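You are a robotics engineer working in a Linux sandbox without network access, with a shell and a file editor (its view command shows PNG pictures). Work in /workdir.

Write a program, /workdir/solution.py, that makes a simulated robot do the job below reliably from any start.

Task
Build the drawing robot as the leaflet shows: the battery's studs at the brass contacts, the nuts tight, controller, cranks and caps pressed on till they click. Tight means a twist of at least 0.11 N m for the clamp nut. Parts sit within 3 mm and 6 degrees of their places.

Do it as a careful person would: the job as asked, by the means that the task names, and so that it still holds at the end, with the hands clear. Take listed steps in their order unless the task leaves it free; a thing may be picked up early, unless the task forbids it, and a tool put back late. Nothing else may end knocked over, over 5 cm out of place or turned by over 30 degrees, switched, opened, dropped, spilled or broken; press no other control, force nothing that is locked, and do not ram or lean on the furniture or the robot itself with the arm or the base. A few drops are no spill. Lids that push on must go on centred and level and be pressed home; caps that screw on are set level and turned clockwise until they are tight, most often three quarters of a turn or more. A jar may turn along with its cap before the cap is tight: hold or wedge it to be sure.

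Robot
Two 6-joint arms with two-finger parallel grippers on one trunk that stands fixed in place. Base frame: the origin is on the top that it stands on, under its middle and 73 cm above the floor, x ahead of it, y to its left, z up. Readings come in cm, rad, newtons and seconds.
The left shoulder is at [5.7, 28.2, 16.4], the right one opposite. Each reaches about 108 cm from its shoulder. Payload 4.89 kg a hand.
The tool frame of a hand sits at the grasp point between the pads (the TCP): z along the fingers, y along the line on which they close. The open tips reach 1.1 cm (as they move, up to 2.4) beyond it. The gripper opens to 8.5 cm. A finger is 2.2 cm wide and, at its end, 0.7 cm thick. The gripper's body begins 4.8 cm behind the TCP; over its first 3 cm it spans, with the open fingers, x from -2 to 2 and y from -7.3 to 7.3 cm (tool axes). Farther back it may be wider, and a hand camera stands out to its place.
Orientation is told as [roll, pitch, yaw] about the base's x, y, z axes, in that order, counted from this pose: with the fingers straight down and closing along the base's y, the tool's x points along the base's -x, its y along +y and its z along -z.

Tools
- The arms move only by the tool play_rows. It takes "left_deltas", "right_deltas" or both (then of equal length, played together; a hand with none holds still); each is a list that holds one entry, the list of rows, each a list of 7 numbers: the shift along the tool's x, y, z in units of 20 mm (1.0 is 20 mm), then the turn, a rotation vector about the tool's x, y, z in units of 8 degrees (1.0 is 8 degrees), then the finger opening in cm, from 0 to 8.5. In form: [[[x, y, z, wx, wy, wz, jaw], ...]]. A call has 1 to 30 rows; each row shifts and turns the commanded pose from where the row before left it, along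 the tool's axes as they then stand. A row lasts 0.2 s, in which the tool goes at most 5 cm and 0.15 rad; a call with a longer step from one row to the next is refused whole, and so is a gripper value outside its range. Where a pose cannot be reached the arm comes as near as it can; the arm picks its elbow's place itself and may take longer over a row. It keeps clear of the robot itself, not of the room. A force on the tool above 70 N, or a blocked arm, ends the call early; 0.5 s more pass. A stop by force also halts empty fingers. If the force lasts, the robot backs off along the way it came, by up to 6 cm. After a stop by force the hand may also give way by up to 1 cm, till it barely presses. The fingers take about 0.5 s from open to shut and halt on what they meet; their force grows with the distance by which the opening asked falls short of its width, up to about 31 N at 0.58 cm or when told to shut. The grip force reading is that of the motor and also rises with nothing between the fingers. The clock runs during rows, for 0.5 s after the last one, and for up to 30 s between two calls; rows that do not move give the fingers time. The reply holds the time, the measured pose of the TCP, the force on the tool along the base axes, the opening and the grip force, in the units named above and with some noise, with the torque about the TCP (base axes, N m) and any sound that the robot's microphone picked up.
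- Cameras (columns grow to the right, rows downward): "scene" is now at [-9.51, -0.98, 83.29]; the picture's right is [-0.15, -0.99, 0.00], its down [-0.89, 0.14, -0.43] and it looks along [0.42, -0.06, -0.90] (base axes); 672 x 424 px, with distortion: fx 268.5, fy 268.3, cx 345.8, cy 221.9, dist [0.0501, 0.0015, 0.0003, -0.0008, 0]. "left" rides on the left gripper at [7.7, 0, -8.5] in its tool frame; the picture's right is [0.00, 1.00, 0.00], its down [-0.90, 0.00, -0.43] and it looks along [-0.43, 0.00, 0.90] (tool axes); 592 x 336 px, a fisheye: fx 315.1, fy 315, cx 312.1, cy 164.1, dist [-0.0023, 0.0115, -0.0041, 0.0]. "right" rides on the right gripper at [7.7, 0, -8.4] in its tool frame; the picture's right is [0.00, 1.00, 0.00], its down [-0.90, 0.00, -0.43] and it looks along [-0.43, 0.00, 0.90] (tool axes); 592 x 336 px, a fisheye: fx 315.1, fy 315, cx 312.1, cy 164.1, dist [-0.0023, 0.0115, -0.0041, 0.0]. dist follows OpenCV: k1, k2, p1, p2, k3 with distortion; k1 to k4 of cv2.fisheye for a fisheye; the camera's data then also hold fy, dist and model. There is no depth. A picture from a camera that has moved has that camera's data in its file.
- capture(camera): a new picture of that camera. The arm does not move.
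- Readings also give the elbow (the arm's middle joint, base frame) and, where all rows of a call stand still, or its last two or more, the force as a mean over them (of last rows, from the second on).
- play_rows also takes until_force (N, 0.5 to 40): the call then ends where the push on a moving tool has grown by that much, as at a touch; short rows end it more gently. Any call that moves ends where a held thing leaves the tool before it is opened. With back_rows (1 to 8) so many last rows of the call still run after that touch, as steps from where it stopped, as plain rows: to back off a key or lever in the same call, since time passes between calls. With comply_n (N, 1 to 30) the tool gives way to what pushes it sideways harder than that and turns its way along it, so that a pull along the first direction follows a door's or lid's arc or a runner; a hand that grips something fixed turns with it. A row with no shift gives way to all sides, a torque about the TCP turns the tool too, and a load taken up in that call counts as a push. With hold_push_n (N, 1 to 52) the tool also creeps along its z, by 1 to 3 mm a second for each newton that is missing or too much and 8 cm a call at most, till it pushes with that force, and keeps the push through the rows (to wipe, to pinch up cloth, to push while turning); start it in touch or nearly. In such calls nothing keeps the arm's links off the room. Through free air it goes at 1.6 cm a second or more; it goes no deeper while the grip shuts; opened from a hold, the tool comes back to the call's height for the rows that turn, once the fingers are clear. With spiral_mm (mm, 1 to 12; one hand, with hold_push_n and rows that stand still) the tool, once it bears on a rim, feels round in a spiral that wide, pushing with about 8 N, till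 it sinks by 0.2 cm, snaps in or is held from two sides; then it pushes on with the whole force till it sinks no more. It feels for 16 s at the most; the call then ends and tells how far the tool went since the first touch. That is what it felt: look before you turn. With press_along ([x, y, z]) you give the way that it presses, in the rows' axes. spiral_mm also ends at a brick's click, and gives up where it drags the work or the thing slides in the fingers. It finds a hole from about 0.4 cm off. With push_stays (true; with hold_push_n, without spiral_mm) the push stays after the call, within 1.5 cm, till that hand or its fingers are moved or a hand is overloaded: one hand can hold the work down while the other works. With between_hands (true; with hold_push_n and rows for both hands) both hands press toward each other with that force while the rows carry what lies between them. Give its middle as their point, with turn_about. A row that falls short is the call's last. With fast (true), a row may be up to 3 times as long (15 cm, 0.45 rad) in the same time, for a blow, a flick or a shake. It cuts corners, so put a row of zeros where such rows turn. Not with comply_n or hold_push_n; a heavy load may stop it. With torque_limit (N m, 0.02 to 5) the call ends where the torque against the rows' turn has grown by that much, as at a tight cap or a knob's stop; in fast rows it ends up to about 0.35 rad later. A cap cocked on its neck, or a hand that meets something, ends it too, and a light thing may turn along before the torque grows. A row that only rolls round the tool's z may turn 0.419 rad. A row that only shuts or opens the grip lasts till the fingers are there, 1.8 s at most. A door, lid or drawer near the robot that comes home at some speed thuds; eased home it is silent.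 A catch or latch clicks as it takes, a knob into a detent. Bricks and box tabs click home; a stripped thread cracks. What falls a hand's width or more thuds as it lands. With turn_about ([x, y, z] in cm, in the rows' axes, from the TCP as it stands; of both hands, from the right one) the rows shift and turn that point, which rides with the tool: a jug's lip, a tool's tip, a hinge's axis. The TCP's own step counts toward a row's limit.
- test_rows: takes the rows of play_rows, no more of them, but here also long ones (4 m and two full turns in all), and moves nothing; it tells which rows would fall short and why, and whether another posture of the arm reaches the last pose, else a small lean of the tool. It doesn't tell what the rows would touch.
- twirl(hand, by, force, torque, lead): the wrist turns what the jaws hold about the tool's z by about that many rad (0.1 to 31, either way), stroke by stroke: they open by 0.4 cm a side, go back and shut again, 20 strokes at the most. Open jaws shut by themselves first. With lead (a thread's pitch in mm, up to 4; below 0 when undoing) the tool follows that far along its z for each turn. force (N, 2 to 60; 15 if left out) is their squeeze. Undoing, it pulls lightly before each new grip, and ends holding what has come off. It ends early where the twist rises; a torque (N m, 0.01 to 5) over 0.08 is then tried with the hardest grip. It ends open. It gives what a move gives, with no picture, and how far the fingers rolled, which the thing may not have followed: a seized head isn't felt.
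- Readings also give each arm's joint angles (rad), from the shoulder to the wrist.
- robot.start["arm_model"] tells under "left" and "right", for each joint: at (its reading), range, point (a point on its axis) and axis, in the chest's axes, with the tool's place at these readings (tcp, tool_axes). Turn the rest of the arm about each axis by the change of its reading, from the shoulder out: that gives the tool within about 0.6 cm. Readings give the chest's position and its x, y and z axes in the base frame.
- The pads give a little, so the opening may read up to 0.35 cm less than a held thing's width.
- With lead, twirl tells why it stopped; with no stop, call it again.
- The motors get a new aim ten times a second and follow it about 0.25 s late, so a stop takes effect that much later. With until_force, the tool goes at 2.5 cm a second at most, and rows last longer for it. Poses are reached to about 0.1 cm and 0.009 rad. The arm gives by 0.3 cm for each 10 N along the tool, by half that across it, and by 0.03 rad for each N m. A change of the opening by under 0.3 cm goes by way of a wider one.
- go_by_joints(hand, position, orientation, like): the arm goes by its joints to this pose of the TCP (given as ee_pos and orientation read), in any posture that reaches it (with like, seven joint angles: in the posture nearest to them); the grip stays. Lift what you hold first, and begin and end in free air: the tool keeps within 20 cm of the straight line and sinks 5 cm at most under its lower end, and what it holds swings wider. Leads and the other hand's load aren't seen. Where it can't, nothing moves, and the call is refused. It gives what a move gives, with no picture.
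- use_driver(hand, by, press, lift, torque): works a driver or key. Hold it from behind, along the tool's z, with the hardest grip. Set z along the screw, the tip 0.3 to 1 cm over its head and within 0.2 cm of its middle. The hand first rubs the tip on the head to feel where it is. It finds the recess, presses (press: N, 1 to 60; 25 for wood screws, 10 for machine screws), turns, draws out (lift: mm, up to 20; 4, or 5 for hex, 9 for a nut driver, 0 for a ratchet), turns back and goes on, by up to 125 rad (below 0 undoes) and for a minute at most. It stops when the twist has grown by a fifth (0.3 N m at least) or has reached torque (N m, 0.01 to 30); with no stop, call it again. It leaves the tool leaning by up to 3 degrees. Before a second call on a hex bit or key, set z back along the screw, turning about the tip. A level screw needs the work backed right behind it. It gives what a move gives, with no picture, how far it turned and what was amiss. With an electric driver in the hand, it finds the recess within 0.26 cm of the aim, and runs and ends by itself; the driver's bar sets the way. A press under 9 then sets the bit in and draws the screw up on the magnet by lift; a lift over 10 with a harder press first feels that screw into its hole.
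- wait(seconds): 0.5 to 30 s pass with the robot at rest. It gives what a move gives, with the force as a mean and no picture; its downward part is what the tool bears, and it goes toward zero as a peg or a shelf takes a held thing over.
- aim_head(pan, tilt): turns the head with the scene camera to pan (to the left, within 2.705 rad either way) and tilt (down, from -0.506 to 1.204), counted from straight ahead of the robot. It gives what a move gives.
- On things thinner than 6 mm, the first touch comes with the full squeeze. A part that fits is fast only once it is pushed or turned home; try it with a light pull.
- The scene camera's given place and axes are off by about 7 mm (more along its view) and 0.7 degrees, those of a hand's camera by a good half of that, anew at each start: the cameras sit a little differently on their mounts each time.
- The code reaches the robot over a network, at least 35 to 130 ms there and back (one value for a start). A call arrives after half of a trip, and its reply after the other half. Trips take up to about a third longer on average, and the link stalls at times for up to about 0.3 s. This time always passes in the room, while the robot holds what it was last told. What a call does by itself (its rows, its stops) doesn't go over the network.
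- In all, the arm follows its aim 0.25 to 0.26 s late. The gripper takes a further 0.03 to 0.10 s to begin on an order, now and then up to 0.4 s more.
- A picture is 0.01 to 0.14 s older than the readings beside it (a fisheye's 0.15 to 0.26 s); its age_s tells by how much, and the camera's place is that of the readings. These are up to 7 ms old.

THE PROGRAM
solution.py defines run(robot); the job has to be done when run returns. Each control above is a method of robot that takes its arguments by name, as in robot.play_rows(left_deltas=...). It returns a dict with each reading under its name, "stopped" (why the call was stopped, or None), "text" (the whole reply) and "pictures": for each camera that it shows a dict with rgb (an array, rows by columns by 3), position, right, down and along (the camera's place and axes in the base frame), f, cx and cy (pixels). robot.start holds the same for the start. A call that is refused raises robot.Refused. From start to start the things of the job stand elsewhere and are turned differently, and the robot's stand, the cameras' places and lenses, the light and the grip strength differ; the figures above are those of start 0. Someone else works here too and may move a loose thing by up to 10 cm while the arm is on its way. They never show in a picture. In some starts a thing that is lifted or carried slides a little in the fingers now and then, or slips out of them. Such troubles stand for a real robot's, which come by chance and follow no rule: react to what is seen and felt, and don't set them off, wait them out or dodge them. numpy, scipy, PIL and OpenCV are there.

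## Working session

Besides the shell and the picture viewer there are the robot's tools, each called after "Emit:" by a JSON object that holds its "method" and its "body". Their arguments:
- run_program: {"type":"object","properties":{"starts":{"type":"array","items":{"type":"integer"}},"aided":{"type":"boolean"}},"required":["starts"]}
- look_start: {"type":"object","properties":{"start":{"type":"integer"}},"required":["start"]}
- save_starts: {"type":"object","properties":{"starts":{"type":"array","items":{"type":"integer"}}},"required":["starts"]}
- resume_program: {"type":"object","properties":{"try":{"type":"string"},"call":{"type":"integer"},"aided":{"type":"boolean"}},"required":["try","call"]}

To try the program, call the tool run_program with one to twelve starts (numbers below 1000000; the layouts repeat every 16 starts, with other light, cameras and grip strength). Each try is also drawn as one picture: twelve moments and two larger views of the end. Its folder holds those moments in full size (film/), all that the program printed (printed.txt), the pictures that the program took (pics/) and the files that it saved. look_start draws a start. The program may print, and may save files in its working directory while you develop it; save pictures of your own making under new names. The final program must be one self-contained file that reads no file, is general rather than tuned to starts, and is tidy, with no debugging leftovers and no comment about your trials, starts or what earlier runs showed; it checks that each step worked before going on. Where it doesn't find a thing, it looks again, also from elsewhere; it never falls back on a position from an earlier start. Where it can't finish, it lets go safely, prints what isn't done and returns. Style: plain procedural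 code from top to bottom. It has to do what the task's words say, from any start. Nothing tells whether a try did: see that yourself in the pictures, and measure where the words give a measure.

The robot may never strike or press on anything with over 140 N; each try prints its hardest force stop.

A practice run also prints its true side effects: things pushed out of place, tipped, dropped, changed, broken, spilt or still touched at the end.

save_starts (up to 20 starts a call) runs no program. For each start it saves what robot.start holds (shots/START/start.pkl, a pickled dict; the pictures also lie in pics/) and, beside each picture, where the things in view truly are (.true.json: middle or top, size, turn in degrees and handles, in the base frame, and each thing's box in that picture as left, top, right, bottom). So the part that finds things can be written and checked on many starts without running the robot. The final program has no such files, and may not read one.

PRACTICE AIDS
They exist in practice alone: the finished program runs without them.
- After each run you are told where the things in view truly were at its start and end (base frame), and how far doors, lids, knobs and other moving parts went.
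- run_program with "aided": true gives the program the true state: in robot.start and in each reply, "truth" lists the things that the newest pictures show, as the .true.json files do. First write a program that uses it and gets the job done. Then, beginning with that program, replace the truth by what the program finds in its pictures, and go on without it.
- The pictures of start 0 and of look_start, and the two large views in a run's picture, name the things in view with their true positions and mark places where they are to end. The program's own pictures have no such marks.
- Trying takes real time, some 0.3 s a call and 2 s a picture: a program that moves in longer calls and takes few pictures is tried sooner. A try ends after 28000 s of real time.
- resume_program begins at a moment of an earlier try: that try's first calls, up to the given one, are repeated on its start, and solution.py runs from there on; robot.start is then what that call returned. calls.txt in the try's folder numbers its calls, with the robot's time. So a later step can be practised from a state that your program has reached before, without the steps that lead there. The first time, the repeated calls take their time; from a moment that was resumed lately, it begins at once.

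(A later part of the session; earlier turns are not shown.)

```bash
cd /workdir; ls; ls src dev; wc -l src/*.py; cat src/build.py; cat src/p1_head.py
```

```text
dev
pics
runs
shots
solution.py
src
start0
dev:
ba.pkl
ba.py
ba0.pkl
ba1.pkl
base0.py
base1.py
cam.py
coll.py
e1.py
e2.py
e3.py
e4.py
e5.py
e6.py
kin.py
ld.py
lg
models0.py
o.png
off.py
rv.py
st2.py
stats.py
stats_015_start0.pkl
stats_015_start3.pkl
t1.py
t10.py
t11.py
t12.py
t13.py
t14.py
t2.py
t20.py
t21.py
t22.py
t23.py
t24.py
t25.py
t3.py
t30.py
t31.py
t32.py
t33.py
t4.py
t5.py
t6.py
t7.py
t8.py
t9.py
vis.py

src:
build.py
exp1.py
exp2.py
p1_head.py
p2_vision.py
p3_arm.py
p4_job.py
p5_dev.py
   13 src/build.py
   18 src/exp1.py
   20 src/exp2.py
  193 src/p1_head.py
  329 src/p2_vision.py
  235 src/p3_arm.py
  501 src/p4_job.py
   57 src/p5_dev.py
 1366 total
import sys,base64,glob,re
# usage: build.py [final] [exp=exp1.py] [stop=name] [resume=runs/xxx:call]
a=dict(x.split('=',1) if '=' in x else (x,1) for x in sys.argv[1:])
s=''.join(open('/workdir/src/'+f).read() for f in ('p1_head.py','p2_vision.py','p3_arm.py','p4_job.py'))
if 'final' in a:
    s=''.join(l for l in s.splitlines(True) if not l.rstrip().endswith('#D'))
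else:
    s+=open('/workdir/src/p5_dev.py').read()+'STOP_AFTER=%r\n'%a.get('stop')
    if 'resume' in a:
        d,c=a['resume'].split(':'); s+='RESUME=(%s,%r)\n'%(c,base64.b64encode(open(f'/workdir/runs/{d}/cp_{c}.pkl','rb').read()))
    else: s+='RESUME=None\n'
    if 'exp' in a: s+=open('/workdir/src/'+a['exp']).read()
open('/workdir/solution.py','w').write(s); compile(s,'s','exec'); print(len(s.splitlines()),'lines')
"""Builds the drawing robot from its kit with one arm, guided by the hand camera and by touch.

Lengths are in cm and poses are 4x4 matrices in the robot's base frame. A step that cannot be
finished raises RuntimeError, which run() turns into a safe stop and a report.
"""
from itertools import islice
from types import SimpleNamespace

import cv2
import numpy as np
from numpy.linalg import inv, norm
from scipy.spatial.transform import Rotation

S = SimpleNamespace()  # the robot, its latest readings and what is known about the kit


# ---------------------------------------------------------------- geometry

UP = np.array([0.0, 0.0, 1.0])
DOWN = np.diag([-1.0, 1.0, -1.0])


def rx(a):
    return np.array([[1, 0, 0], [0, np.cos(a), -np.sin(a)], [0, np.sin(a), np.cos(a)]])


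def ry(a):
    return np.array([[np.cos(a), 0, np.sin(a)], [0, 1, 0], [-np.sin(a), 0, np.cos(a)]])


def rz(a):
    return np.array([[np.cos(a), -np.sin(a), 0], [np.sin(a), np.cos(a), 0], [0, 0, 1]])


def wrap(a):
    return (a + np.pi) % (2 * np.pi) - np.pi


def pose(R=np.eye(3), p=(0, 0, 0)):
    M = np.eye(4)
    M[:3, :3], M[:3, 3] = R, p
    return M


def flat(x, y, z, yaw=0.0):
    return pose(rz(yaw), (x, y, z))


def small_move(v):
    return pose(Rotation.from_rotvec(v[3:]).as_matrix(), v[:3])


def shifted(M, d):
    return pose(M[:3, :3], M[:3, 3] + d)


def apply(M, X):
    return np.asarray(X, float) @ M[:3, :3].T + M[:3, 3]


def rotvec(R):
    return Rotation.from_matrix(R).as_rotvec()


def yaw_of(M):
    return np.arctan2(M[1, 0], M[0, 0])


def gap(A, B):
    return norm(A[:2, 3] - B[:2, 3])


# ---------------------------------------------------------------- the kit's shapes

# OTHER is any colour not named here. Borders with METAL or FINGER are too unsteady to measure by.
OTHER, MAT, WOOD, BLACK, BLUE, ORANGE, RED, YELLOW, PURPLE, GREEN, WHITE, METAL, FINGER, BRIGHT = range(14)
HUES = {  # hue, its tolerance, least and most saturation
    MAT: (140, 30, 0.12, 0.45), WOOD: (44, 22, 0.12, 0.47), BLUE: (222, 22, 0.34, 2), ORANGE: (30, 14, 0.46, 2),
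    RED: (1, 14, 0.45, 2), YELLOW: (55, 13, 0.44, 2), PURPLE: (272, 26, 0.28, 2), GREEN: (132, 22, 0.47, 2),
}
MAT_RGB = np.array([0.425, 0.55, 0.467])
MAT_HALF = np.array([38.0, 15.0])
MAT_TOP = 0.9
PLATE_TOP = 1.78
CRANK = 5.5
LINK = 11.5


def box(colour, x, y, z0, z1, a, b, hole=(0, 0)):
    return [colour, 0, x, y, z0, z1, a, b, *hole]


def rod(colour, x, y, z0, z1, r, hole=0):
    return [colour, 1, x, y, z0, z1, r, r, hole, hole]


def servo_shape(c):
    return [box(c, 0, 0, 0.6, 3.56, 0.96, 1.97), box(BLACK, 0, 0, 0, 0.6, 0.96, 1.97),
            box(c, 0, 0, 2.76, 2.93, 0.94, 2.64), rod(c, 0, -1, 3.56, 3.95, 0.85),
            box(METAL, 0, 0, 0.7, 2.3, 0.97, 1.4), rod(METAL, 0, -1, 3.95, 4.8, 0.33)]


def crank_shape(c, pin):
    return [box(c, 0, 0, 0, 1, 0.85, 0.85), box(c, CRANK / 2, 0, 0.05, 0.94, CRANK / 2, 0.675),
            rod(c, CRANK, 0, 0.05, 0.94, 0.88), rod(METAL, CRANK, 0, 0.94, pin, 0.26)]


def link_shape(c):
    return [rod(c, 0, 0, 0, 0.99, 0.9, 0.32), rod(c, LINK, 0, 0, 0.99, 1.35, 0.85),
            box(c, 5.5, 0, 0.06, 0.88, 4.9, 0.585)]


def finger_reach(opening):
    return 2.42 - 5.7 * (1 - np.sqrt(1 - ((opening / 2 - 0.6) / 5.7) ** 2))


def gripper_shape(opening):
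    y, tip = opening / 2, finger_reach(opening)
    return ([box(FINGER, 0, s * (y + 0.45), tip - 4.2, tip + 0.1, 1.25, 0.55) for s in (-1, 1)]
            + [box(FINGER, 0, s * (y + 1.1), -8, tip - 2.6, 1.4, 1.15) for s in (-1, 1)]
            + [box(FINGER, 0, s * (y / 2 + 3), -8, tip - 4.6, 2, 2.4) for s in (-1, 1)]
            + [box(FINGER, 0, 0, -8, -4.6, 2.2, 4)])


# Each thing is a list of solids; the first one has its main colour. The base's origin is on top of its plate.
SHAPES = {
    'base': [box(WOOD, 0, 0, MAT_TOP - PLATE_TOP, 0, 9.44, 9.44), box(BLACK, 0, -5.59, 0, 0.42, 3.03, 3.03, (2.75, 2.75)),
             box(BLACK, 6.6, -5.19, 0, 0.72, 1.64, 2.78, (1.355, 2.505)), box(BLACK, -6.6, -5.19, 0, 0.58, 0.5, 1.3),
             box(BLUE, -3, 6.01, 0, 1.2, 1.345, 2.345, (1.06, 2.06)), box(ORANGE, 3, 6.01, 0, 1.2, 1.345, 2.345, (1.06, 2.06)),
             box(METAL, 6.6, -2.65, 0, 1.45, 1.1, 0.15)]
            + [rod(METAL, x, 7.25, z0, z1, r) for x in (-6.1, 6.1) for z0, z1, r in ((0, 3.55, 0.66), (3.55, 5.32, 0.26))]
            + [box(METAL, x, y, -0.88, -0.05, 1.4, 1.4) for x in (-9, 9) for y in (-9, 9)],
    'mat': [box(MAT, 0, 0, -MAT_TOP, 0, *MAT_HALF)],
    'tile': [box(WHITE, 0, 0, 0, 1.18, 2.65, 2.65)],
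    'battery': [box(GREEN, 0, -0.17, 0, 1.6, 1.25, 2.2), box(METAL, 0, 2.23, 0.45, 1.25, 1.0, 0.2)],
    'controller': [box(PURPLE, 0, 0, 1.1, 1.17, 1.3, 2.3), box(BLACK, 0, 0, 0, 1.1, 1.3, 2.3),
                   box(METAL, 0, 0.4, 1.17, 1.4, 0.6, 0.6), box(METAL, 0, -1.8, 1.17, 1.7, 0.55, 0.45)],
    'orange servo': servo_shape(ORANGE), 'blue servo': servo_shape(BLUE),
    'bar': [box(BLACK, 0, 0, 0, 0.99, 7.1, 0.885)],
    'first nut': [rod(RED, 0, 0, 0, 1.37, 1.1)], 'second nut': [rod(RED, 0, 0, 0, 1.37, 1.1)],
    'orange crank': crank_shape(ORANGE, 3.9), 'blue crank': crank_shape(BLUE, 2.9),
    'spacer': [rod(YELLOW, 0, 0, 0, 1, 0.9, 0.32)],
    'carriage': [rod(WHITE, 0, 0, 0, 0.42, 1.69, 0.53), rod(WHITE, 0, 0, 0.42, 3.8, 1.25, 0.53),
                 rod(WHITE, 0, 0, 3.8, 5.72, 0.8, 0.53), rod(WHITE, 0, 0, 5.72, 5.97, 0.68, 0.53)],
    'blue link': link_shape(BLUE), 'orange link': link_shape(ORANGE),
    'pen': [rod(PURPLE, 0, 0, 1, 8.6, 0.5), rod(WHITE, 0, 0, 8.6, 9.4, 0.5), rod(METAL, 0, 0, 0, 1, 0.4)],
    'pen stand': [rod(OTHER, 0, 0, 0, 3, 1.3, 0.55)],
    'orange cap': [rod(ORANGE, 0, 0, 0, 1.11, 0.795)], 'blue cap': [rod(BLUE, 0, 0, 0, 1.11, 0.795)],
}

# grip: the point between the finger tips; across: the turns of the tool that close it on flat sides (none for a
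# round part); alike: how many turns leave the part the same; marked: where its last solid, which tells its ends apart, sits.
PARTS = {name: SimpleNamespace(grip=np.array(grip, float), width=width, across=np.radians(across), alike=alike, marked=marked)
         for name, grip, width, across, alike, marked in (
             ('tile', (0, 0, 0.55), 5.4, (0, 90, 180, 270), 4, None),
             ('battery', (0, -0.17, 0.8), 2.6, (90, 270), 1, 'side'),
             ('controller', (0, 0, 0.2), 2.6, (90, 270), 1, 'top'),
             ('orange servo', (0, -0.3, 1.9), 2.0, (90, 270), 1, 'top'),
             ('blue servo', (0, -0.3, 1.9), 2.0, (90, 270), 1, 'top'),
             ('bar', (0, 0, 0.15), 1.8, (0, 180), 2, None),
             ('first nut', (0, 0, 0.35), 2.3, (), 0, None),
             ('second nut', (0, 0, 0.35), 2.3, (), 0, None),
             ('orange crank', (2.15, 0, 0.15), 1.4, (0, 180), 1, 'side'),
             ('blue crank', (2.15, 0, 0.15), 1.4, (0, 180), 1, 'side'),
             ('spacer', (0, 0, 0.2), 1.8, (), 0, None),
             ('carriage', (0, 0, 1.8), 2.5, (), 0, None),
             ('blue link', (6.2, 0, 0.12), 1.2, (0, 180), 1, None),
             ('orange link', (6.2, 0, 0.12), 1.2, (0, 180), 1, None),
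             ('pen', (0, 0, 6.4), 1.0, (), 0, None),
             ('orange cap', (0, 0, 0.25), 1.6, (), 0, None),
             ('blue cap', (0, 0, 0.25), 1.6, (), 0, None))}


def shape_of(name, M):
    """A thing's solids at pose M: a pen that stands upright on the mat is in its stand."""
    in_stand = name == 'pen' and M[2, 2] > 0.95 and M[2, 3] < MAT_TOP + 0.5
    return SHAPES[name] + SHAPES['pen stand'] * bool(in_stand)


def corners(solids):
    return np.array([(x + i * a, y + j * b, z) for _, _, x, y, z0, z1, a, b, _, _ in solids
                     for i in (-1, 1) for j in (-1, 1) for z in (z0, z1)])


def distance_to(solids, M, points):
    """How far each point is from a thing, counting the space under the thing as part of it."""
    X, s = apply(inv(M), points)[:, None], np.array(solids, float)
    out = np.abs(X[..., :2] - s[:, 2:4])
    aside = np.where(s[:, 1] > 0, norm(out, axis=2) - s[:, 6], norm(np.maximum(out - s[:, 6:8], 0), axis=2))
    above = X[..., 2] - s[:, 5]
    return np.where(aside > 0, np.hypot(aside, np.maximum(above, 0)), above).min(1)
```

```bash
cd /workdir; cat src/p2_vision.py
```

```text
# ---------------------------------------------------------------- pictures

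def ramp(x):
    return np.clip(0.5 + x, 0, 1)


def colour_maps(rgb):
    """How well each pixel matches each colour, after balancing the picture on the green mat."""
    img = cv2.GaussianBlur(rgb, (0, 0), 0.7)
    h, s, v = cv2.split(cv2.cvtColor(img, cv2.COLOR_RGB2HSV))
    on_mat = (h > 82) & (h < 175) & (s > 0.13) & (s < 0.34) & (v > 0.22)
    gain = MAT_RGB / np.median(img[on_mat], axis=0) if on_mat.mean() > 0.005 else np.ones(3)
    h, s, v = cv2.split(cv2.cvtColor(np.minimum(img * gain / gain.min(), 1).astype(np.float32), cv2.COLOR_RGB2HSV))
    v = v * gain.min()
    maps = np.zeros((BRIGHT + 1,) + h.shape, np.float32)
    maps[BRIGHT] = img[..., 1]
    lit = ramp((v - 0.11) / 0.06)
    for c, (hue, spread, least, most) in HUES.items():
        maps[c] = ramp((spread - np.abs((h - hue + 180) % 360 - 180)) / 8) * ramp((s - least) / 0.08) * ramp((most - s) / 0.08) * lit
    maps[BLACK] = ramp((0.36 - v) / 0.16) * np.maximum(1 - lit, ramp((0.45 - s) / 0.2)) * (1 - maps[MAT] * ramp((v - 0.18) / 0.1))
    maps[WHITE] = ramp((0.12 - s) / 0.06) * ramp((v - 0.42) / 0.12)
    return (maps * 255).astype(np.uint8)


def make_view(picture, tool=None, opening=0.0):
    u, _, vt = np.linalg.svd(np.array([picture['right'], picture['down'], picture['along']], float).T)
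    rgb = picture['rgb'].astype(np.float32) / 255
    K = np.array([[picture['f'], 0, picture['cx']], [0, picture['fy'], picture['cy']], [0, 0, 1]])
    return SimpleNamespace(told=pose(u @ vt, picture['position']), K=K, dist=np.array(picture['dist'], float),
                           fisheye=picture['model'] == 'fisheye', maps=colour_maps(rgb),
                           light=cv2.GaussianBlur(rgb ** 2.2, (0, 0), 0.7), tool=tool, opening=opening)


def camera(view):
    return view.told if view.tool is None else view.told @ S.mount


def pixels(view, c):
    """Points in the camera's frame to pixels."""
    d, r = view.dist, np.maximum(np.hypot(c[..., 0], c[..., 1]), 1e-9)
    if view.fisheye:
        t = np.arctan2(r, c[..., 2])
        s = t * np.polyval([*d[::-1], 1], t * t) / r
        x, y = c[..., 0] * s, c[..., 1] * s
    else:
        z = np.maximum(c[..., 2], 1e-3)
        x, y, r2 = c[..., 0] / z, c[..., 1] / z, (r / z) ** 2
        k = np.polyval([d[4], d[1], d[0], 1], r2)
        x, y = x * k + 2 * d[2] * x * y + d[3] * (r2 + 2 * x * x), y * k + d[2] * (r2 + 2 * y * y) + 2 * d[3] * x * y
    return np.stack([view.K[0, 0] * x + view.K[0, 2], view.K[1, 1] * y + view.K[1, 2]], -1)


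def sight(view, uv):
    """Pixels of a hand camera to directions in its frame."""
    n = cv2.fisheye.undistortPoints(np.asarray(uv, float).reshape(-1, 1, 2), view.K, view.dist).reshape(-1, 2)
    d = np.c_[n, np.ones(len(n))]
    return d / norm(d, axis=1, keepdims=True)


def slab(o, d, low, high):
    a, b = (low - o) / d, (high - o) / d
    return np.minimum(a, b), np.maximum(a, b)


def span(o, d, is_round, a, b):
    if is_round:
        square = d[0] ** 2 + d[1] ** 2
        mid = -(o[0] * d[0] + o[1] * d[1]) / square
        rest = mid ** 2 - (o[0] ** 2 + o[1] ** 2 - a * a) / square
        half = np.where(rest > 0, np.sqrt(np.abs(rest)), -1e3)
        return mid - half, mid + half
    (x0, x1), (y0, y1) = slab(o[0], d[0], -a, a), slab(o[1], d[1], -b, b)
    return np.maximum(x0, y0), np.minimum(x1, y1)


def cast(things, rays):
    """Depth, colour and index of the first thing on each ray; things are (solids, pose seen from the eye)."""
    depth, colour, index = np.full(len(rays), 1e3), np.zeros(len(rays), int), np.full(len(rays), -1)
    for i, (solids, M) in enumerate(things):
        eye, d = -M[:3, :3].T @ M[:3, 3], (rays @ M[:3, :3]).T + 1e-9
        for c, is_round, x, y, z0, z1, a, b, hole_a, hole_b in solids:
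            o = eye - [x, y, 0]
            (t0, t1), (u0, u1) = span(o, d, is_round, a, b), slab(o[2], d[2], z0, z1)
            t0, t1 = np.maximum(t0, u0), np.minimum(t1, u1)
            if hole_a:
                h0, h1 = span(o, d, is_round, hole_a, hole_b)
                t0 = np.where((h0 < t0) & (t0 < h1), h1, t0)
            hit = (t0 < t1) & (t0 > 0) & (t0 < depth)
            depth[hit], colour[hit], index[hit] = t0[hit], c, i
    return depth, colour, index


def surroundings(view, but):
    """All known things but one, and last the fingers, seen from the camera."""
    from_base = inv(camera(view))
    known = list(S.world.items()) + ([(S.held, view.tool @ S.grip)] if S.held else [])
    things = [(shape_of(name, M), from_base @ M) for name, M in known if name != but]
    return things + [(gripper_shape(view.opening), from_base @ view.tool)]


# ---------------------------------------------------------------- measuring a thing by its outline

def edge_points(solids, eye, step):
    """Points on the solids' edges and silhouettes, each with the edge's direction."""
    lines = []
    for c, is_round, x, y, z0, z1, *halves in solids:
        for a, b in (halves[:2], halves[2:]):
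            if c == METAL or not a:
                continue
            if is_round:
                t = np.linspace(0, 2 * np.pi, int(2 * np.pi * a / step) + 1)
                rim = a * np.c_[np.cos(t), np.sin(t)]
                e = eye[:2] - [x, y]
                t = np.arctan2(e[1], e[0]) + np.array([-1, 1]) * np.arccos(min(1, a / norm(e)))
                uprights = a * np.c_[np.cos(t), np.sin(t)]
            else:
                uprights = np.array([(a, b), (-a, b), (-a, -b), (a, -b)])
                rim = np.vstack([np.linspace(p, q, int(norm(q - p) / step) + 2) for p, q in zip(uprights, np.roll(uprights, -1, 0))])
            lines += [np.c_[rim + [x, y], np.full(len(rim), z)] for z in (z0, z1)]
            lines += [np.linspace([*(p + [x, y]), z0], [*(p + [x, y]), z1], int((z1 - z0) / step) + 2) for p in uprights]
    points, steps = np.vstack([(v[1:] + v[:-1]) / 2 for v in lines]), np.vstack([np.diff(v, axis=0) for v in lines])
    keep = norm(steps, axis=1) > 1e-6
    return points[keep], steps[keep] / norm(steps[keep], axis=1, keepdims=True)


def outline(view, name, M):
    """The visible colour borders of a thing: points on it, their normals in the picture and the colours on either side."""
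    solids, M = shape_of(name, M), inv(camera(view)) @ M
    X, along = edge_points(solids, inv(M)[:3, 3], 0.25 if name == 'base' else 0.12)
    c = apply(M, X)
    uv = pixels(view, c)
    t = pixels(view, apply(M, X + 0.02 * along)) - uv
    n = np.c_[-t[:, 1], t[:, 0]] / (norm(t, axis=1, keepdims=True) + 1e-12)
    ok = (c[:, 2] > 1) & (uv > 4).all(1) & (uv < np.array(view.maps.shape[:0:-1]) - 5).all(1)
    X, c, uv, n = X[ok], c[ok], uv[ok], n[ok]
    if not len(X):
        return X, n, np.zeros((2, 0), int)
    rays = np.vstack([c / norm(c, axis=1, keepdims=True), sight(view, uv - 0.9 * n), sight(view, uv + 0.9 * n)])
    depth, colour, index = (a.reshape(3, -1) for a in cast([(solids, M)] + surroundings(view, name), rays))
    ok = (depth[0] > norm(c, axis=1) - 0.06) & (colour[1] != colour[2]) & (colour[1:] < METAL).all(0) & (index[1:] == 0).any(0)
    return X[ok], n[ok], colour[1:, ok]


def nearest_borders(view, uv, n, sides, reach):
    """For each outline pixel the best matching colour change along its normal, and how good a match it is."""
    s = np.arange(-reach - 3, reach + 3.01, 0.5)
    grid = (uv[:, None] + s[None, :, None] * n[:, None]).astype(np.float32)
    light = cv2.remap(view.light, grid[..., 0], grid[..., 1], cv2.INTER_CUBIC, borderMode=cv2.BORDER_REPLICATE)
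    change = norm(light[:, 2:] - light[:, :-2], axis=2)[:, 4:-4] / (2.2 * (light.mean((1, 2))[:, None] + 0.01) ** 0.55)
    col, row = np.clip(np.rint(grid).astype(int), 0, np.array(view.maps.shape[:0:-1]) - 1).transpose(2, 0, 1)
    side = (view.maps[sides[0, :, None], row, col].astype(np.float32) - view.maps[sides[1, :, None], row, col]) / 255
    flip = sum(side[:, j:len(s) - 10 + j] - side[:, 10 - j:len(s) - j] for j in range(4)) / 4
    match = np.clip(flip / np.where((sides == OTHER).any(0), 0.8, 1.1)[:, None], 0, 1) * np.minimum(change / 0.04, 1)
    s = s[5:-5]
    peak = (change[:, 1:-1] >= change[:, :-2]) & (change[:, 1:-1] > change[:, 2:])
    score = (match * change ** 0.3 * np.exp(-0.5 * (s / reach) ** 2))[:, 1:-1] * peak
    i, j = np.arange(len(uv)), score.argmax(1) + 1
    a, b, c = change[i, j - 1], change[i, j], change[i, j + 1]
    offset = s[j] + 0.25 * np.clip((a - c) / np.minimum(a - 2 * b + c, -1e-9), -1, 1)
    return uv + offset[:, None] * n, match[i, j] * (score.max(1) > 0)


def fit(views, name, guess, doubt, reaches=(9, 5, 3, 2), mount_doubt=(0,) * 6):
    """Moves a guessed pose until the thing's outline lies on the pictures' colour borders.

    doubt is how far the guess may be off along and about the thing's own axes; with mount_doubt the camera's
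    seat on the hand is fitted too. Returns the pose and the share of the outline that was found.
    """
    doubt, x, mount = np.r_[doubt, mount_doubt], np.zeros(12), S.mount
    free, share = np.flatnonzero(doubt), 0.0
    zoom = np.clip(18 / norm(camera(views[0])[:3, 3] - guess[:3, 3]), 1, 1.7)

    def misses(x):
        M, seat = guess @ small_move(x[:6]), mount @ small_move(x[6:])
        return np.concatenate([((pixels(v, apply(inv(v.told @ seat) @ M, X)) - uv) * n).sum(1) for v, X, n, uv, _ in seen])

    for reach in np.rint(np.multiply(reaches, zoom)):
        seen, M = [], guess @ small_move(x[:6])
        for view in views:
            X, n, sides = outline(view, name, M)
            if len(X) >= 12:
                seen.append((view, X, n, *nearest_borders(view, pixels(view, apply(inv(camera(view)) @ M, X)), n, sides, reach)))
        if not seen:
            return guess, 0.0
        weight, miss = np.concatenate([entry[-1] for entry in seen]), misses(x)
        J = np.array([(misses(x + 1e-4 * np.eye(12)[k]) - miss) / 1e-4 for k in free]).T
        step, left = np.zeros(len(free)), miss
        for width in reach * np.array([1, 0.7, 0.5, 0.4, 0.4]):
            w = 0.5 * weight / (1 + (left / width) ** 2) ** 2
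            step = -np.linalg.solve(J.T @ (J * w[:, None]) + np.diag(doubt[free] ** -2.0), J.T @ (w * miss) + x[free] / doubt[free] ** 2)
            left = miss + J @ step
        x[free] += step
        S.mount = mount @ small_move(x[6:])
        share = np.mean((weight > 0.25) & (np.abs(left) < 1.3 * zoom))
    return guess @ small_move(x[:6]), share


# ---------------------------------------------------------------- finding a thing in a picture

def plane_grid(low, high, cell, z):
    x, y = np.meshgrid(np.arange(low[0], high[0], cell), np.arange(low[1], high[1], cell))
    return np.stack([x, y, np.full_like(x, z)], -1)


def from_above(view, points, colour):
    """A colour map laid out on a grid of points."""
    uv = pixels(view, apply(inv(camera(view)), points)).astype(np.float32)
    return cv2.remap(view.maps[colour], uv[..., 0], uv[..., 1], cv2.INTER_LINEAR).astype(np.float32) / 255


def match_colours(view, draw, centre, radius, yaws, cell, z):
    """Slides a drawing over the picture as seen from above and returns the best score and pose.

    draw(M) gives a grid of points and, for each colour, the weights that a thing at pose M would have on it.
    """
    best = (-1.0, None)
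    for yaw in yaws:
        M = flat(*centre, z, yaw)
        grid, weights = draw(M)
        pad = int(radius / cell)
        wide = plane_grid(grid[0, 0] - pad * cell, grid[-1, -1] + (pad + 0.5) * cell, cell, z)
        score = sum(cv2.matchTemplate(from_above(view, wide, c), w.astype(np.float32), cv2.TM_CCORR) for c, w in weights.items())
        row, col = np.unravel_index(score.argmax(), score.shape)
        if score[row, col] > best[0]:
            best = (score[row, col], shifted(M, [(col - pad) * cell, (row - pad) * cell, 0]))
    return best


def contrast(inside, outside):
    return inside / max(inside.sum(), 1) - outside / max(outside.sum(), 1)


def find_base(view, centre, radius):
    """The base: a square in the middle of the mat, whose dark frames tell which way round it lies."""
    eye = camera(view)[:3, 3]

    def draw_mat(M):
        grid = plane_grid(M[:2, 3] - 20, M[:2, 3] + 20, 0.6, PLATE_TOP)
        out = np.abs(apply(inv(M), grid)[..., :2]).max(2) - 9.5
        return grid, {MAT: contrast((out > 0) & (out < 4), out < 0)}

    def draw_frames(M):
        grid = plane_grid(M[:2, 3] - 13, M[:2, 3] + 13, 0.2, PLATE_TOP)
        shown = cast([(SHAPES['base'], shifted(M, -eye))], grid.reshape(-1, 3) - eye)[1].reshape(grid.shape[:2])
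        return grid, {BRIGHT: contrast(shown == WOOD, np.isin(shown, (BLACK, BLUE, ORANGE)))}

    score, M = match_colours(view, draw_mat, centre, radius, np.radians(np.arange(0, 90, 3)), 0.6, PLATE_TOP)
    S.dbg0 = score  #D
    if score < 0.4:
        return None
    yaws = yaw_of(M) + np.radians(np.add.outer([0, 90, 180, 270], [-4, -2, 0, 2, 4]).ravel())
    score, M = match_colours(view, draw_frames, M[:2, 3], 1.6, yaws, 0.2, PLATE_TOP)
    S.dbg = score  #D
    return M if score > 0.1 else None


def marking_seen(view, name, M):
    """How clearly the thing that tells a part's ends apart shows where this pose puts it."""
    solids, from_part = SHAPES[name], inv(camera(view)) @ M
    _, _, x, y, z0, z1, a, b, _, _ = solids[-1]
    if PARTS[name].marked == 'top':
        uv = pixels(view, apply(from_part, plane_grid((-0.7, y - 0.6), (0.71, min(y + 0.7, -0.2)), 0.07, solids[0][5]).clip(-1.9 if y > -1.5 else -2.1)))
        shade = np.sqrt(np.abs(cv2.remap(view.light, *uv.astype(np.float32).transpose(2, 0, 1), cv2.INTER_LINEAR)))
        return 10 * norm(np.gradient(shade, axis=(0, 1)), axis=0).mean() / (shade.mean() + 0.02)
    mark = np.stack(np.meshgrid(x + np.linspace(-a, a, 7) * 0.7, y + np.linspace(-b, b, 7) * 0.7, np.linspace(z0 + 0.1, z1 - 0.1, 7)), -1).reshape(1, -1, 3)
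    _, shown, index = cast([(solids, from_part)] + surroundings(view, name), apply(from_part, mark[0]))
    usual = np.maximum(from_above(view, apply(M, mark), solids[0][0]), from_above(view, apply(M, mark), MAT))[0]
    return np.mean((shown == METAL) * (index == 0) * (0.65 - usual))


def in_full_view(view, name, M):
    c = apply(inv(camera(view)) @ M, edge_points(SHAPES[name], UP + 30, 0.5)[0])
    uv = pixels(view, c)
    hidden = cast(surroundings(view, name)[-1:], c)[2] >= 0
    return (uv > 2).all() and (uv < np.array(view.maps.shape[:0:-1]) - 3).all() and hidden.mean() < 0.15


def taken(name, M):
    """Whether another known thing fills this spot."""
    return any(distance_to(SHAPES[other], P, M[None, :3, 3] + 0.3 * UP)[0] < 0.1 for other, P in S.world.items() if other != name)


def find_part(view, name, z=MAT_TOP):
    """Every place in the picture where a part of this colour and shape stands upright, best first."""
    solids, part, eye, cell = SHAPES[name], PARTS[name], camera(view)[:3, 3], 0.2
    colour, body = solids[0][0], corners(solids)
    middle = (body.min(0) + body.max(0)) / 2
    centred = pose(p=-middle * [1, 1, 0])

    def draw(M):
        ends = apply(M @ centred, body)
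        ends = eye + (ends - eye) * ((eye[2] - z) / np.maximum(eye[2] - ends[:, 2:], 0.3 * (eye[2] - z)))
        grid = plane_grid(ends.min(0) - 0.7, ends.max(0) + 0.7, cell, z)
        things = [(shape_of(name, M), shifted(M @ centred, -eye))]
        _, shown, index = (a.reshape(grid.shape[:2]) for a in cast(things, grid.reshape(-1, 3) - eye))
        rim = cv2.dilate((index >= 0).astype(np.uint8), np.ones((5, 5))) > (index >= 0)
        return grid, {colour: contrast(shown == colour, rim)}

    area = apply(S.world['mat'], plane_grid((-MAT_HALF[0] - 10, -MAT_HALF[1] - 10), (MAT_HALF[0] + 10, MAT_HALF[1] + 3), cell, z - MAT_TOP))
    blobs = from_above(view, area, colour) > 0.5
    count, labels, stats, _ = cv2.connectedComponentsWithStats(cv2.morphologyEx(blobs.astype(np.uint8), cv2.MORPH_OPEN, np.ones((2, 2))))
    found = []
    for k in range(1, count):
        spot = area[labels == k]
        centre = eye + (spot.mean(0) - eye) * (1 - middle[2] / (eye[2] - z))
        expected = (draw(flat(*centre[:2], z))[1][colour] > 0).sum() if norm(centre[:2] - eye[:2]) < 1.3 * (eye[2] - z) else 0
        if not 0.25 * expected < stats[k, cv2.CC_STAT_AREA] < 2.5 * expected:
            continue
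        yaws = np.arange(0, 2 * np.pi / part.alike - 0.01, np.radians(7.5)) if part.alike else [yaw_of(S.world['mat'])]
        score, M = match_colours(view, draw, centre[:2], 3, yaws, cell, z)
        if score > 0.3 and in_full_view(view, name, M @ centred) and not taken(name, M):
            M, share = measure(view, name, M @ centred)
            found.append((score + share + 0.3 * (name == 'pen'), share, M))
    return [(score, M) for score, share, M in sorted(found, key=lambda f: -f[0]) if share > 0.45]


def measure(view, name, guess):
    """The exact pose of a part that stands upright near a guessed one, and the share of its outline that was found."""
    doubt = (1, 1, 0, 0, 0, 0.2 * (PARTS[name].alike > 0))
    fits = [fit([view], name, guess, doubt)]
    if not PARTS[name].marked:
        return fits[0]
    body = corners([s for s in SHAPES[name] if s[0] != METAL])
    middle = pose(p=(body.min(0) + body.max(0)) / 2 * [1, 1, 0])
    fits.append(fit([view], name, fits[0][0] @ middle @ flat(0, 0, 0, np.pi) @ inv(middle), doubt, (5, 3, 2)))
    S.dbg = [(round(f[1], 2), round(float(marking_seen(view, name, f[0])), 2)) for f in fits]  #D
    return max(fits, key=lambda f: f[1] + marking_seen(view, name, f[0]))
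```

```bash
cd /workdir; cat src/p3_arm.py
```

```text
# ---------------------------------------------------------------- the arms

JOINTS = [0, 1, 3, 4, 5, 6]  # the readings hold a seventh joint that does not move
FLANGE = np.array([[-1.0, 0, 0], [0, 0, 1], [0, 1, 0]])
FOLDED = np.array([0.02, -0.68, 2.42, 2.5, 2.7, 0.0])  # the idle arm, with its hand drawn back from the mat
CAMERA = pose(np.array([[0, 1, 0], [-0.9033, 0, -0.429], [-0.429, 0, 0.9033]]).T, (7.7, 0, -8.5))
CARRY = 8.0  # the lowest height at which anything travels over the kit


def mirror(hand):
    """The left arm is the mirror image of the right one."""
    return np.diag([1.0, -1.0 if hand == 'left' else 1.0, 1.0, 1.0])


def arm_at(hand, q):
    """The corners of the arm from its foot to its wrist, and the tool's pose."""
    turret = rz(q[0])
    upper = turret @ ry(q[1])
    fore = upper @ ry(q[2])
    wrist = fore @ ry(-q[3])
    R = wrist @ rx(-q[4]) @ ry(q[5]) @ FLANGE
    side = turret[:, 1]
    points = np.cumsum([S.foot, 13.8 * side, 42.5 * upper[:, 2], -13.1 * side, 39.2 * fore[:, 2], 12.7 * side, 10 * wrist[:, 0]], axis=0)
    return apply(mirror(hand), points), mirror(hand) @ pose(R, points[-1] + 24.2 * R[:, 2]) @ mirror(hand)


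def joints_for(M):
    """The working arm's joint angles for a tool pose, elbow up; None where it is out of reach."""
    M = mirror(S.hand) @ M @ mirror(S.hand)
    c = M[:3, 3] - 24.2 * M[:3, 2] - S.foot
    if norm(c[:2]) < 14:
        return None
    q0 = wrap(np.arctan2(c[1], c[0]) - np.arcsin(13.4 / norm(c[:2])))
    c, R = rz(-q0) @ c, rz(-q0) @ M[:3, :3] @ FLANGE.T
    q4, pitch = np.arccos(np.clip(R[1, 1], -1, 1)), np.arctan2(-R[0, 1], -R[2, 1])
    roll = (ry(pitch) @ rx(-q4)).T @ R
    w = c - 10 * ry(pitch)[:, 0]
    bend = (w[0] ** 2 + w[2] ** 2 - 42.5 ** 2 - 39.2 ** 2) / (2 * 42.5 * 39.2)
    if abs(bend) > 1:
        return None
    q2 = np.arccos(bend)
    q1 = wrap(np.arctan2(w[0], w[2]) - np.arctan2(39.2 * np.sin(q2), 42.5 + 39.2 * bend))
    middle = S.limits[3].mean()
    q = np.array([q0, q1, q2, middle + wrap(q1 + q2 - pitch - middle), q4, np.arctan2(roll[0, 2], roll[0, 0])])
    inside = (q > S.limits[:, 0] + 0.06).all() and (q < S.limits[:, 1] - 0.06).all()
    return q if inside and q2 > 0.25 and 0.4 < q4 < 2.7 else None


def arm_balls(hand, q):
    """Balls (x, y, z, radius) around an arm: 11 for its foot and upper arm first, 13 for its wrist and hand last."""
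    (foot, shoulder, elbow, bend, wrist0, wrist1, wrist2), M = arm_at(hand, q)
    side, out, z = (shoulder - foot) / 13.8, (wrist2 - wrist1) / 10, M[:3, 2]
    eye = apply(M, (7.7, 0, -9.5))
    runs = [(foot, shoulder + 2 * side, 6.2, 3), (shoulder, elbow, 5.2, 8), (elbow + 2 * side, bend, 6, 3), (bend, wrist0, 4.2, 9),
            (wrist0 - side, wrist1, 4.3, 3), (wrist1 - out, wrist2, 4.3, 3), (wrist2 - 2 * z, wrist2 + 15 * z, 4.3, 5),
            (eye, eye, 3, 1), (apply(M, (0, -5, -4)), apply(M, (0, 5, -4)), 2.5, 3), (M[:3, 3], M[:3, 3], 3, 1)]
    return np.vstack([np.c_[np.linspace(a, b, n), np.full(n, r)] for a, b, r, n in runs])


def apart(A, B):
    return (norm(A[:, None, :3] - B[:, :3], axis=2) - A[:, None, 3] - B[:, 3]).min()


def reachable(M):
    """Joint angles for a pose that keeps the arm off the robot and off the leaflet and shelf behind the mat, or None."""
    q = joints_for(M)
    if q is None:
        return None
    balls = arm_balls(S.hand, q)
    _, back, height = apply(inv(S.world['mat']), balls[:, :3]).T
    if (back + balls[:, 3] > np.minimum(16 + 0.5 * height, 38)).any():
        return None
    return q if apart(balls, S.rest_of_robot) > 2.5 and apart(balls[:11], balls[-13:]) > 1 else None


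def hand_points(opening):
    """Points on the underside of the fingers, the gripper and its camera."""
    y, tip = opening / 2, finger_reach(opening)
    section = [(1.1, y, tip), (1.1, y + 0.7, tip), (1.1, y + 1.0, tip - 1.5), (1.2, y + 1.4, tip - 3), (1.8, y + 2.6, tip - 4.6),
               (2, y / 2 + 5.2, -4.8), (2, 2, -4.8), (4, 3, -7.8)]
    return np.array([(i * x, j * y, z) for x, y, z in section for i in (-1, -0.5, 0, 0.5, 1) for j in (-1, 1)]
                    + [(x, y, -6) for x in (5.5, 7.7, 9.9) for y in (-2.4, 0, 2.4)])


def room(points, but=()):
    """The least distance from the points to the known things on the mat."""
    return min(distance_to(shape_of(name, M), M, points).min() for name, M in S.world.items() if name not in but)


def moving_points(opening):
    """Points on the hand and on what it holds, in the tool's frame."""
    held = [apply(S.grip, edge_points(SHAPES[S.held], UP + 30, 1.0)[0])] if S.held else []
    return np.vstack([hand_points(opening)] + held)


# ---------------------------------------------------------------- moving

def reading(key, hand=None):
    return S.reply[f'{hand or S.hand}_{key}']


def tool(hand=None):
    return pose(Rotation.from_euler('xyz', reading('orientation', hand)).as_matrix() @ DOWN, reading('ee_pos', hand))


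def joints(hand=None):
    return np.array(reading('joint angles', hand))[JOINTS]


def rows_to(poses, hand=None):
    rows, now = [], tool(hand)
    for M in poses:
        step = inv(now) @ M
        rows.append([float(v) for v in (*step[:3, 3] / 2, *rotvec(step[:3, :3]) / np.radians(8), S.jaw if hand is None else 8.5)])
        now = M
    return rows


def play(poses, hand=None, **options):
    """Moves the tool through the poses. Returns whether the robot stopped on the way."""
    rows = rows_to(poses, hand)
    for first in range(0, len(rows), 30):
        S.reply = S.robot.play_rows(**{f'{hand or S.hand}_deltas': [rows[first:first + 30]]}, **options)
        S.heard += S.reply['text']
        if S.reply['stopped']:
            return True
    return False


def line(A, B, long_way=False, step=4.5):
    """Poses along a straight line, turning about the vertical the short way or the long way round."""
    D = B[:3, :3] @ A[:3, :3].T
    quat = Rotation.from_matrix(D).as_quat()
    twist = wrap(2 * np.arctan2(quat[2], quat[3]))
    swing, shift = rotvec(rz(-twist) @ D), B[:3, 3] - A[:3, 3]
    twist -= np.sign(twist) * 2 * np.pi * long_way
    n = int(max(norm(shift) / step, np.hypot(twist, norm(swing)) / 0.14)) + 1
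    return [pose(rz(twist * t) @ Rotation.from_rotvec(swing * t).as_matrix() @ A[:3, :3], A[:3, 3] + shift * t)
            for t in np.arange(1, n + 1) / n]


def shift(d, **options):
    return play(line(tool(), shifted(tool(), d)), **options)


def set_jaw(opening):
    S.jaw = float(np.clip(opening, 0, 8.5))
    play([tool()])


def raised(M, opening, height=CARRY):
    """The pose straight above M at which the hand and its load are at least this high."""
    return shifted(M, UP * max(0, height - apply(M, moving_points(opening))[:, 2].min()))


def route(goal, opening):
    """Poses that take the hand up, across and down to a goal in free air, as low as is safe; None where there is no way."""
    start, points = tool(), moving_points(opening)
    over_base = shifted(pose(start[:3, :3], S.world['base'][:3, 3]), 22 * UP)
    for height in np.arange(CARRY, CARRY + 13, 1.5):
        A, B = raised(start, opening, height), raised(goal, opening, height)
        up, down = (line(start, A) if A[2, 3] > start[2, 3] + 0.1 else []), (line(B, goal) if B[2, 3] > goal[2, 3] + 0.1 else [])
        for via, long_way in ((None, False), (None, True), (over_base, False), (over_base, True)):
            across = line(A, B, long_way) if via is None else line(A, via) + line(via, B, long_way)
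            qs = [joints()] + [reachable(M) for M in up + across + down]
            if any(q is None for q in qs[2:]) or np.abs(np.diff([q for q in qs if q is not None], axis=0)).max(initial=0) > 0.8:
                continue
            swept = [apply(M, points) for P, Q in zip([A] + across, across) for M in line(P, Q, step=1.0)]
            if room(np.vstack(swept), [S.held]) > 0.7:
                return up + across + down
    return None


def can_follow(poses):
    """Asks the robot whether its arm could follow these poses."""
    rows = rows_to(poses[::-(len(poses) // 30 + 1)][::-1])
    text = S.robot.test_rows(**{f'{S.hand}_deltas': [rows]})['text']
    if 'short' in text: note('   TEST', text[28:100], joints_for(poses[-1]))  #D
    return 'short' not in text


def travel(goal, opening=None, then=()):
    """Goes to a pose in free air, if the poses that are to follow are in reach too. Returns whether it got there."""
    poses = route(goal, reading('opening') if opening is None else opening)
    if poses is None or not can_follow(poses + list(then)):
        return False
    S.jaw = S.jaw if opening is None else float(opening)
    play(poses + [goal])
    off = inv(goal) @ tool()
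    return norm(off[:3, 3]) < 0.8 and norm(rotvec(off[:3, :3])) < 0.05


def settle(goal, point, within):
    """Corrects the tool's pose until a point that rides with it is where the goal puts it."""
    for _ in range(6):
        off, turn = apply(goal, point) - apply(tool(), point), norm(rotvec(goal[:3, :3] @ tool()[:3, :3].T))
        if norm(off[:2]) < within and abs(off[2]) < 0.15 and turn < 0.009:
            break
        play(line(tool(), goal if turn > 0.007 else shifted(tool(), off)))


def lower(depth, force, step=0.5):
    """Goes straight down until the tool is pushed back with this force. Returns whether it was."""
    return play(line(tool(), shifted(tool(), -depth * UP), step=step), until_force=force)


def descend_to(M):
    """Goes across to the spot above a pose and down to it. Returns whether the way down was free."""
    above = shifted(M, UP * max(0, tool()[2, 3] - M[2, 3]))
    play(line(tool(), above) + line(above, M, step=0.5), until_force=4)
    return tool()[2, 3] < M[2, 3] + 0.25


def look():
    view = make_view(S.robot.capture(camera=S.hand)['pictures'][S.hand], tool(), max(0, reading('opening')))
    logview(view)  #D
    return view


def look_at(point, distance, slants=(90, 75, 60), bearings=range(0, 360, 30)):
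    """Takes a picture of a point from the nearest side that the arm can reach; None where it reaches none."""
    options = []
    for slant in np.radians(slants):
        for bearing in np.radians(bearings):
            R = rz(bearing) @ ry(slant - np.pi / 2) @ DOWN @ rz(np.pi / 2)
            goal = pose(R, point - distance * R[:, 2]) @ inv(CAMERA)
            q = reachable(goal)
            if q is not None and raised(goal, 8.5)[2, 3] == goal[2, 3]:
                options.append((np.abs(q - joints()).max() - 4 * slant, goal))
    for _, goal in sorted(options, key=lambda o: o[0])[:4]:
        if travel(goal, 8.5):
            return look()
    return None
```

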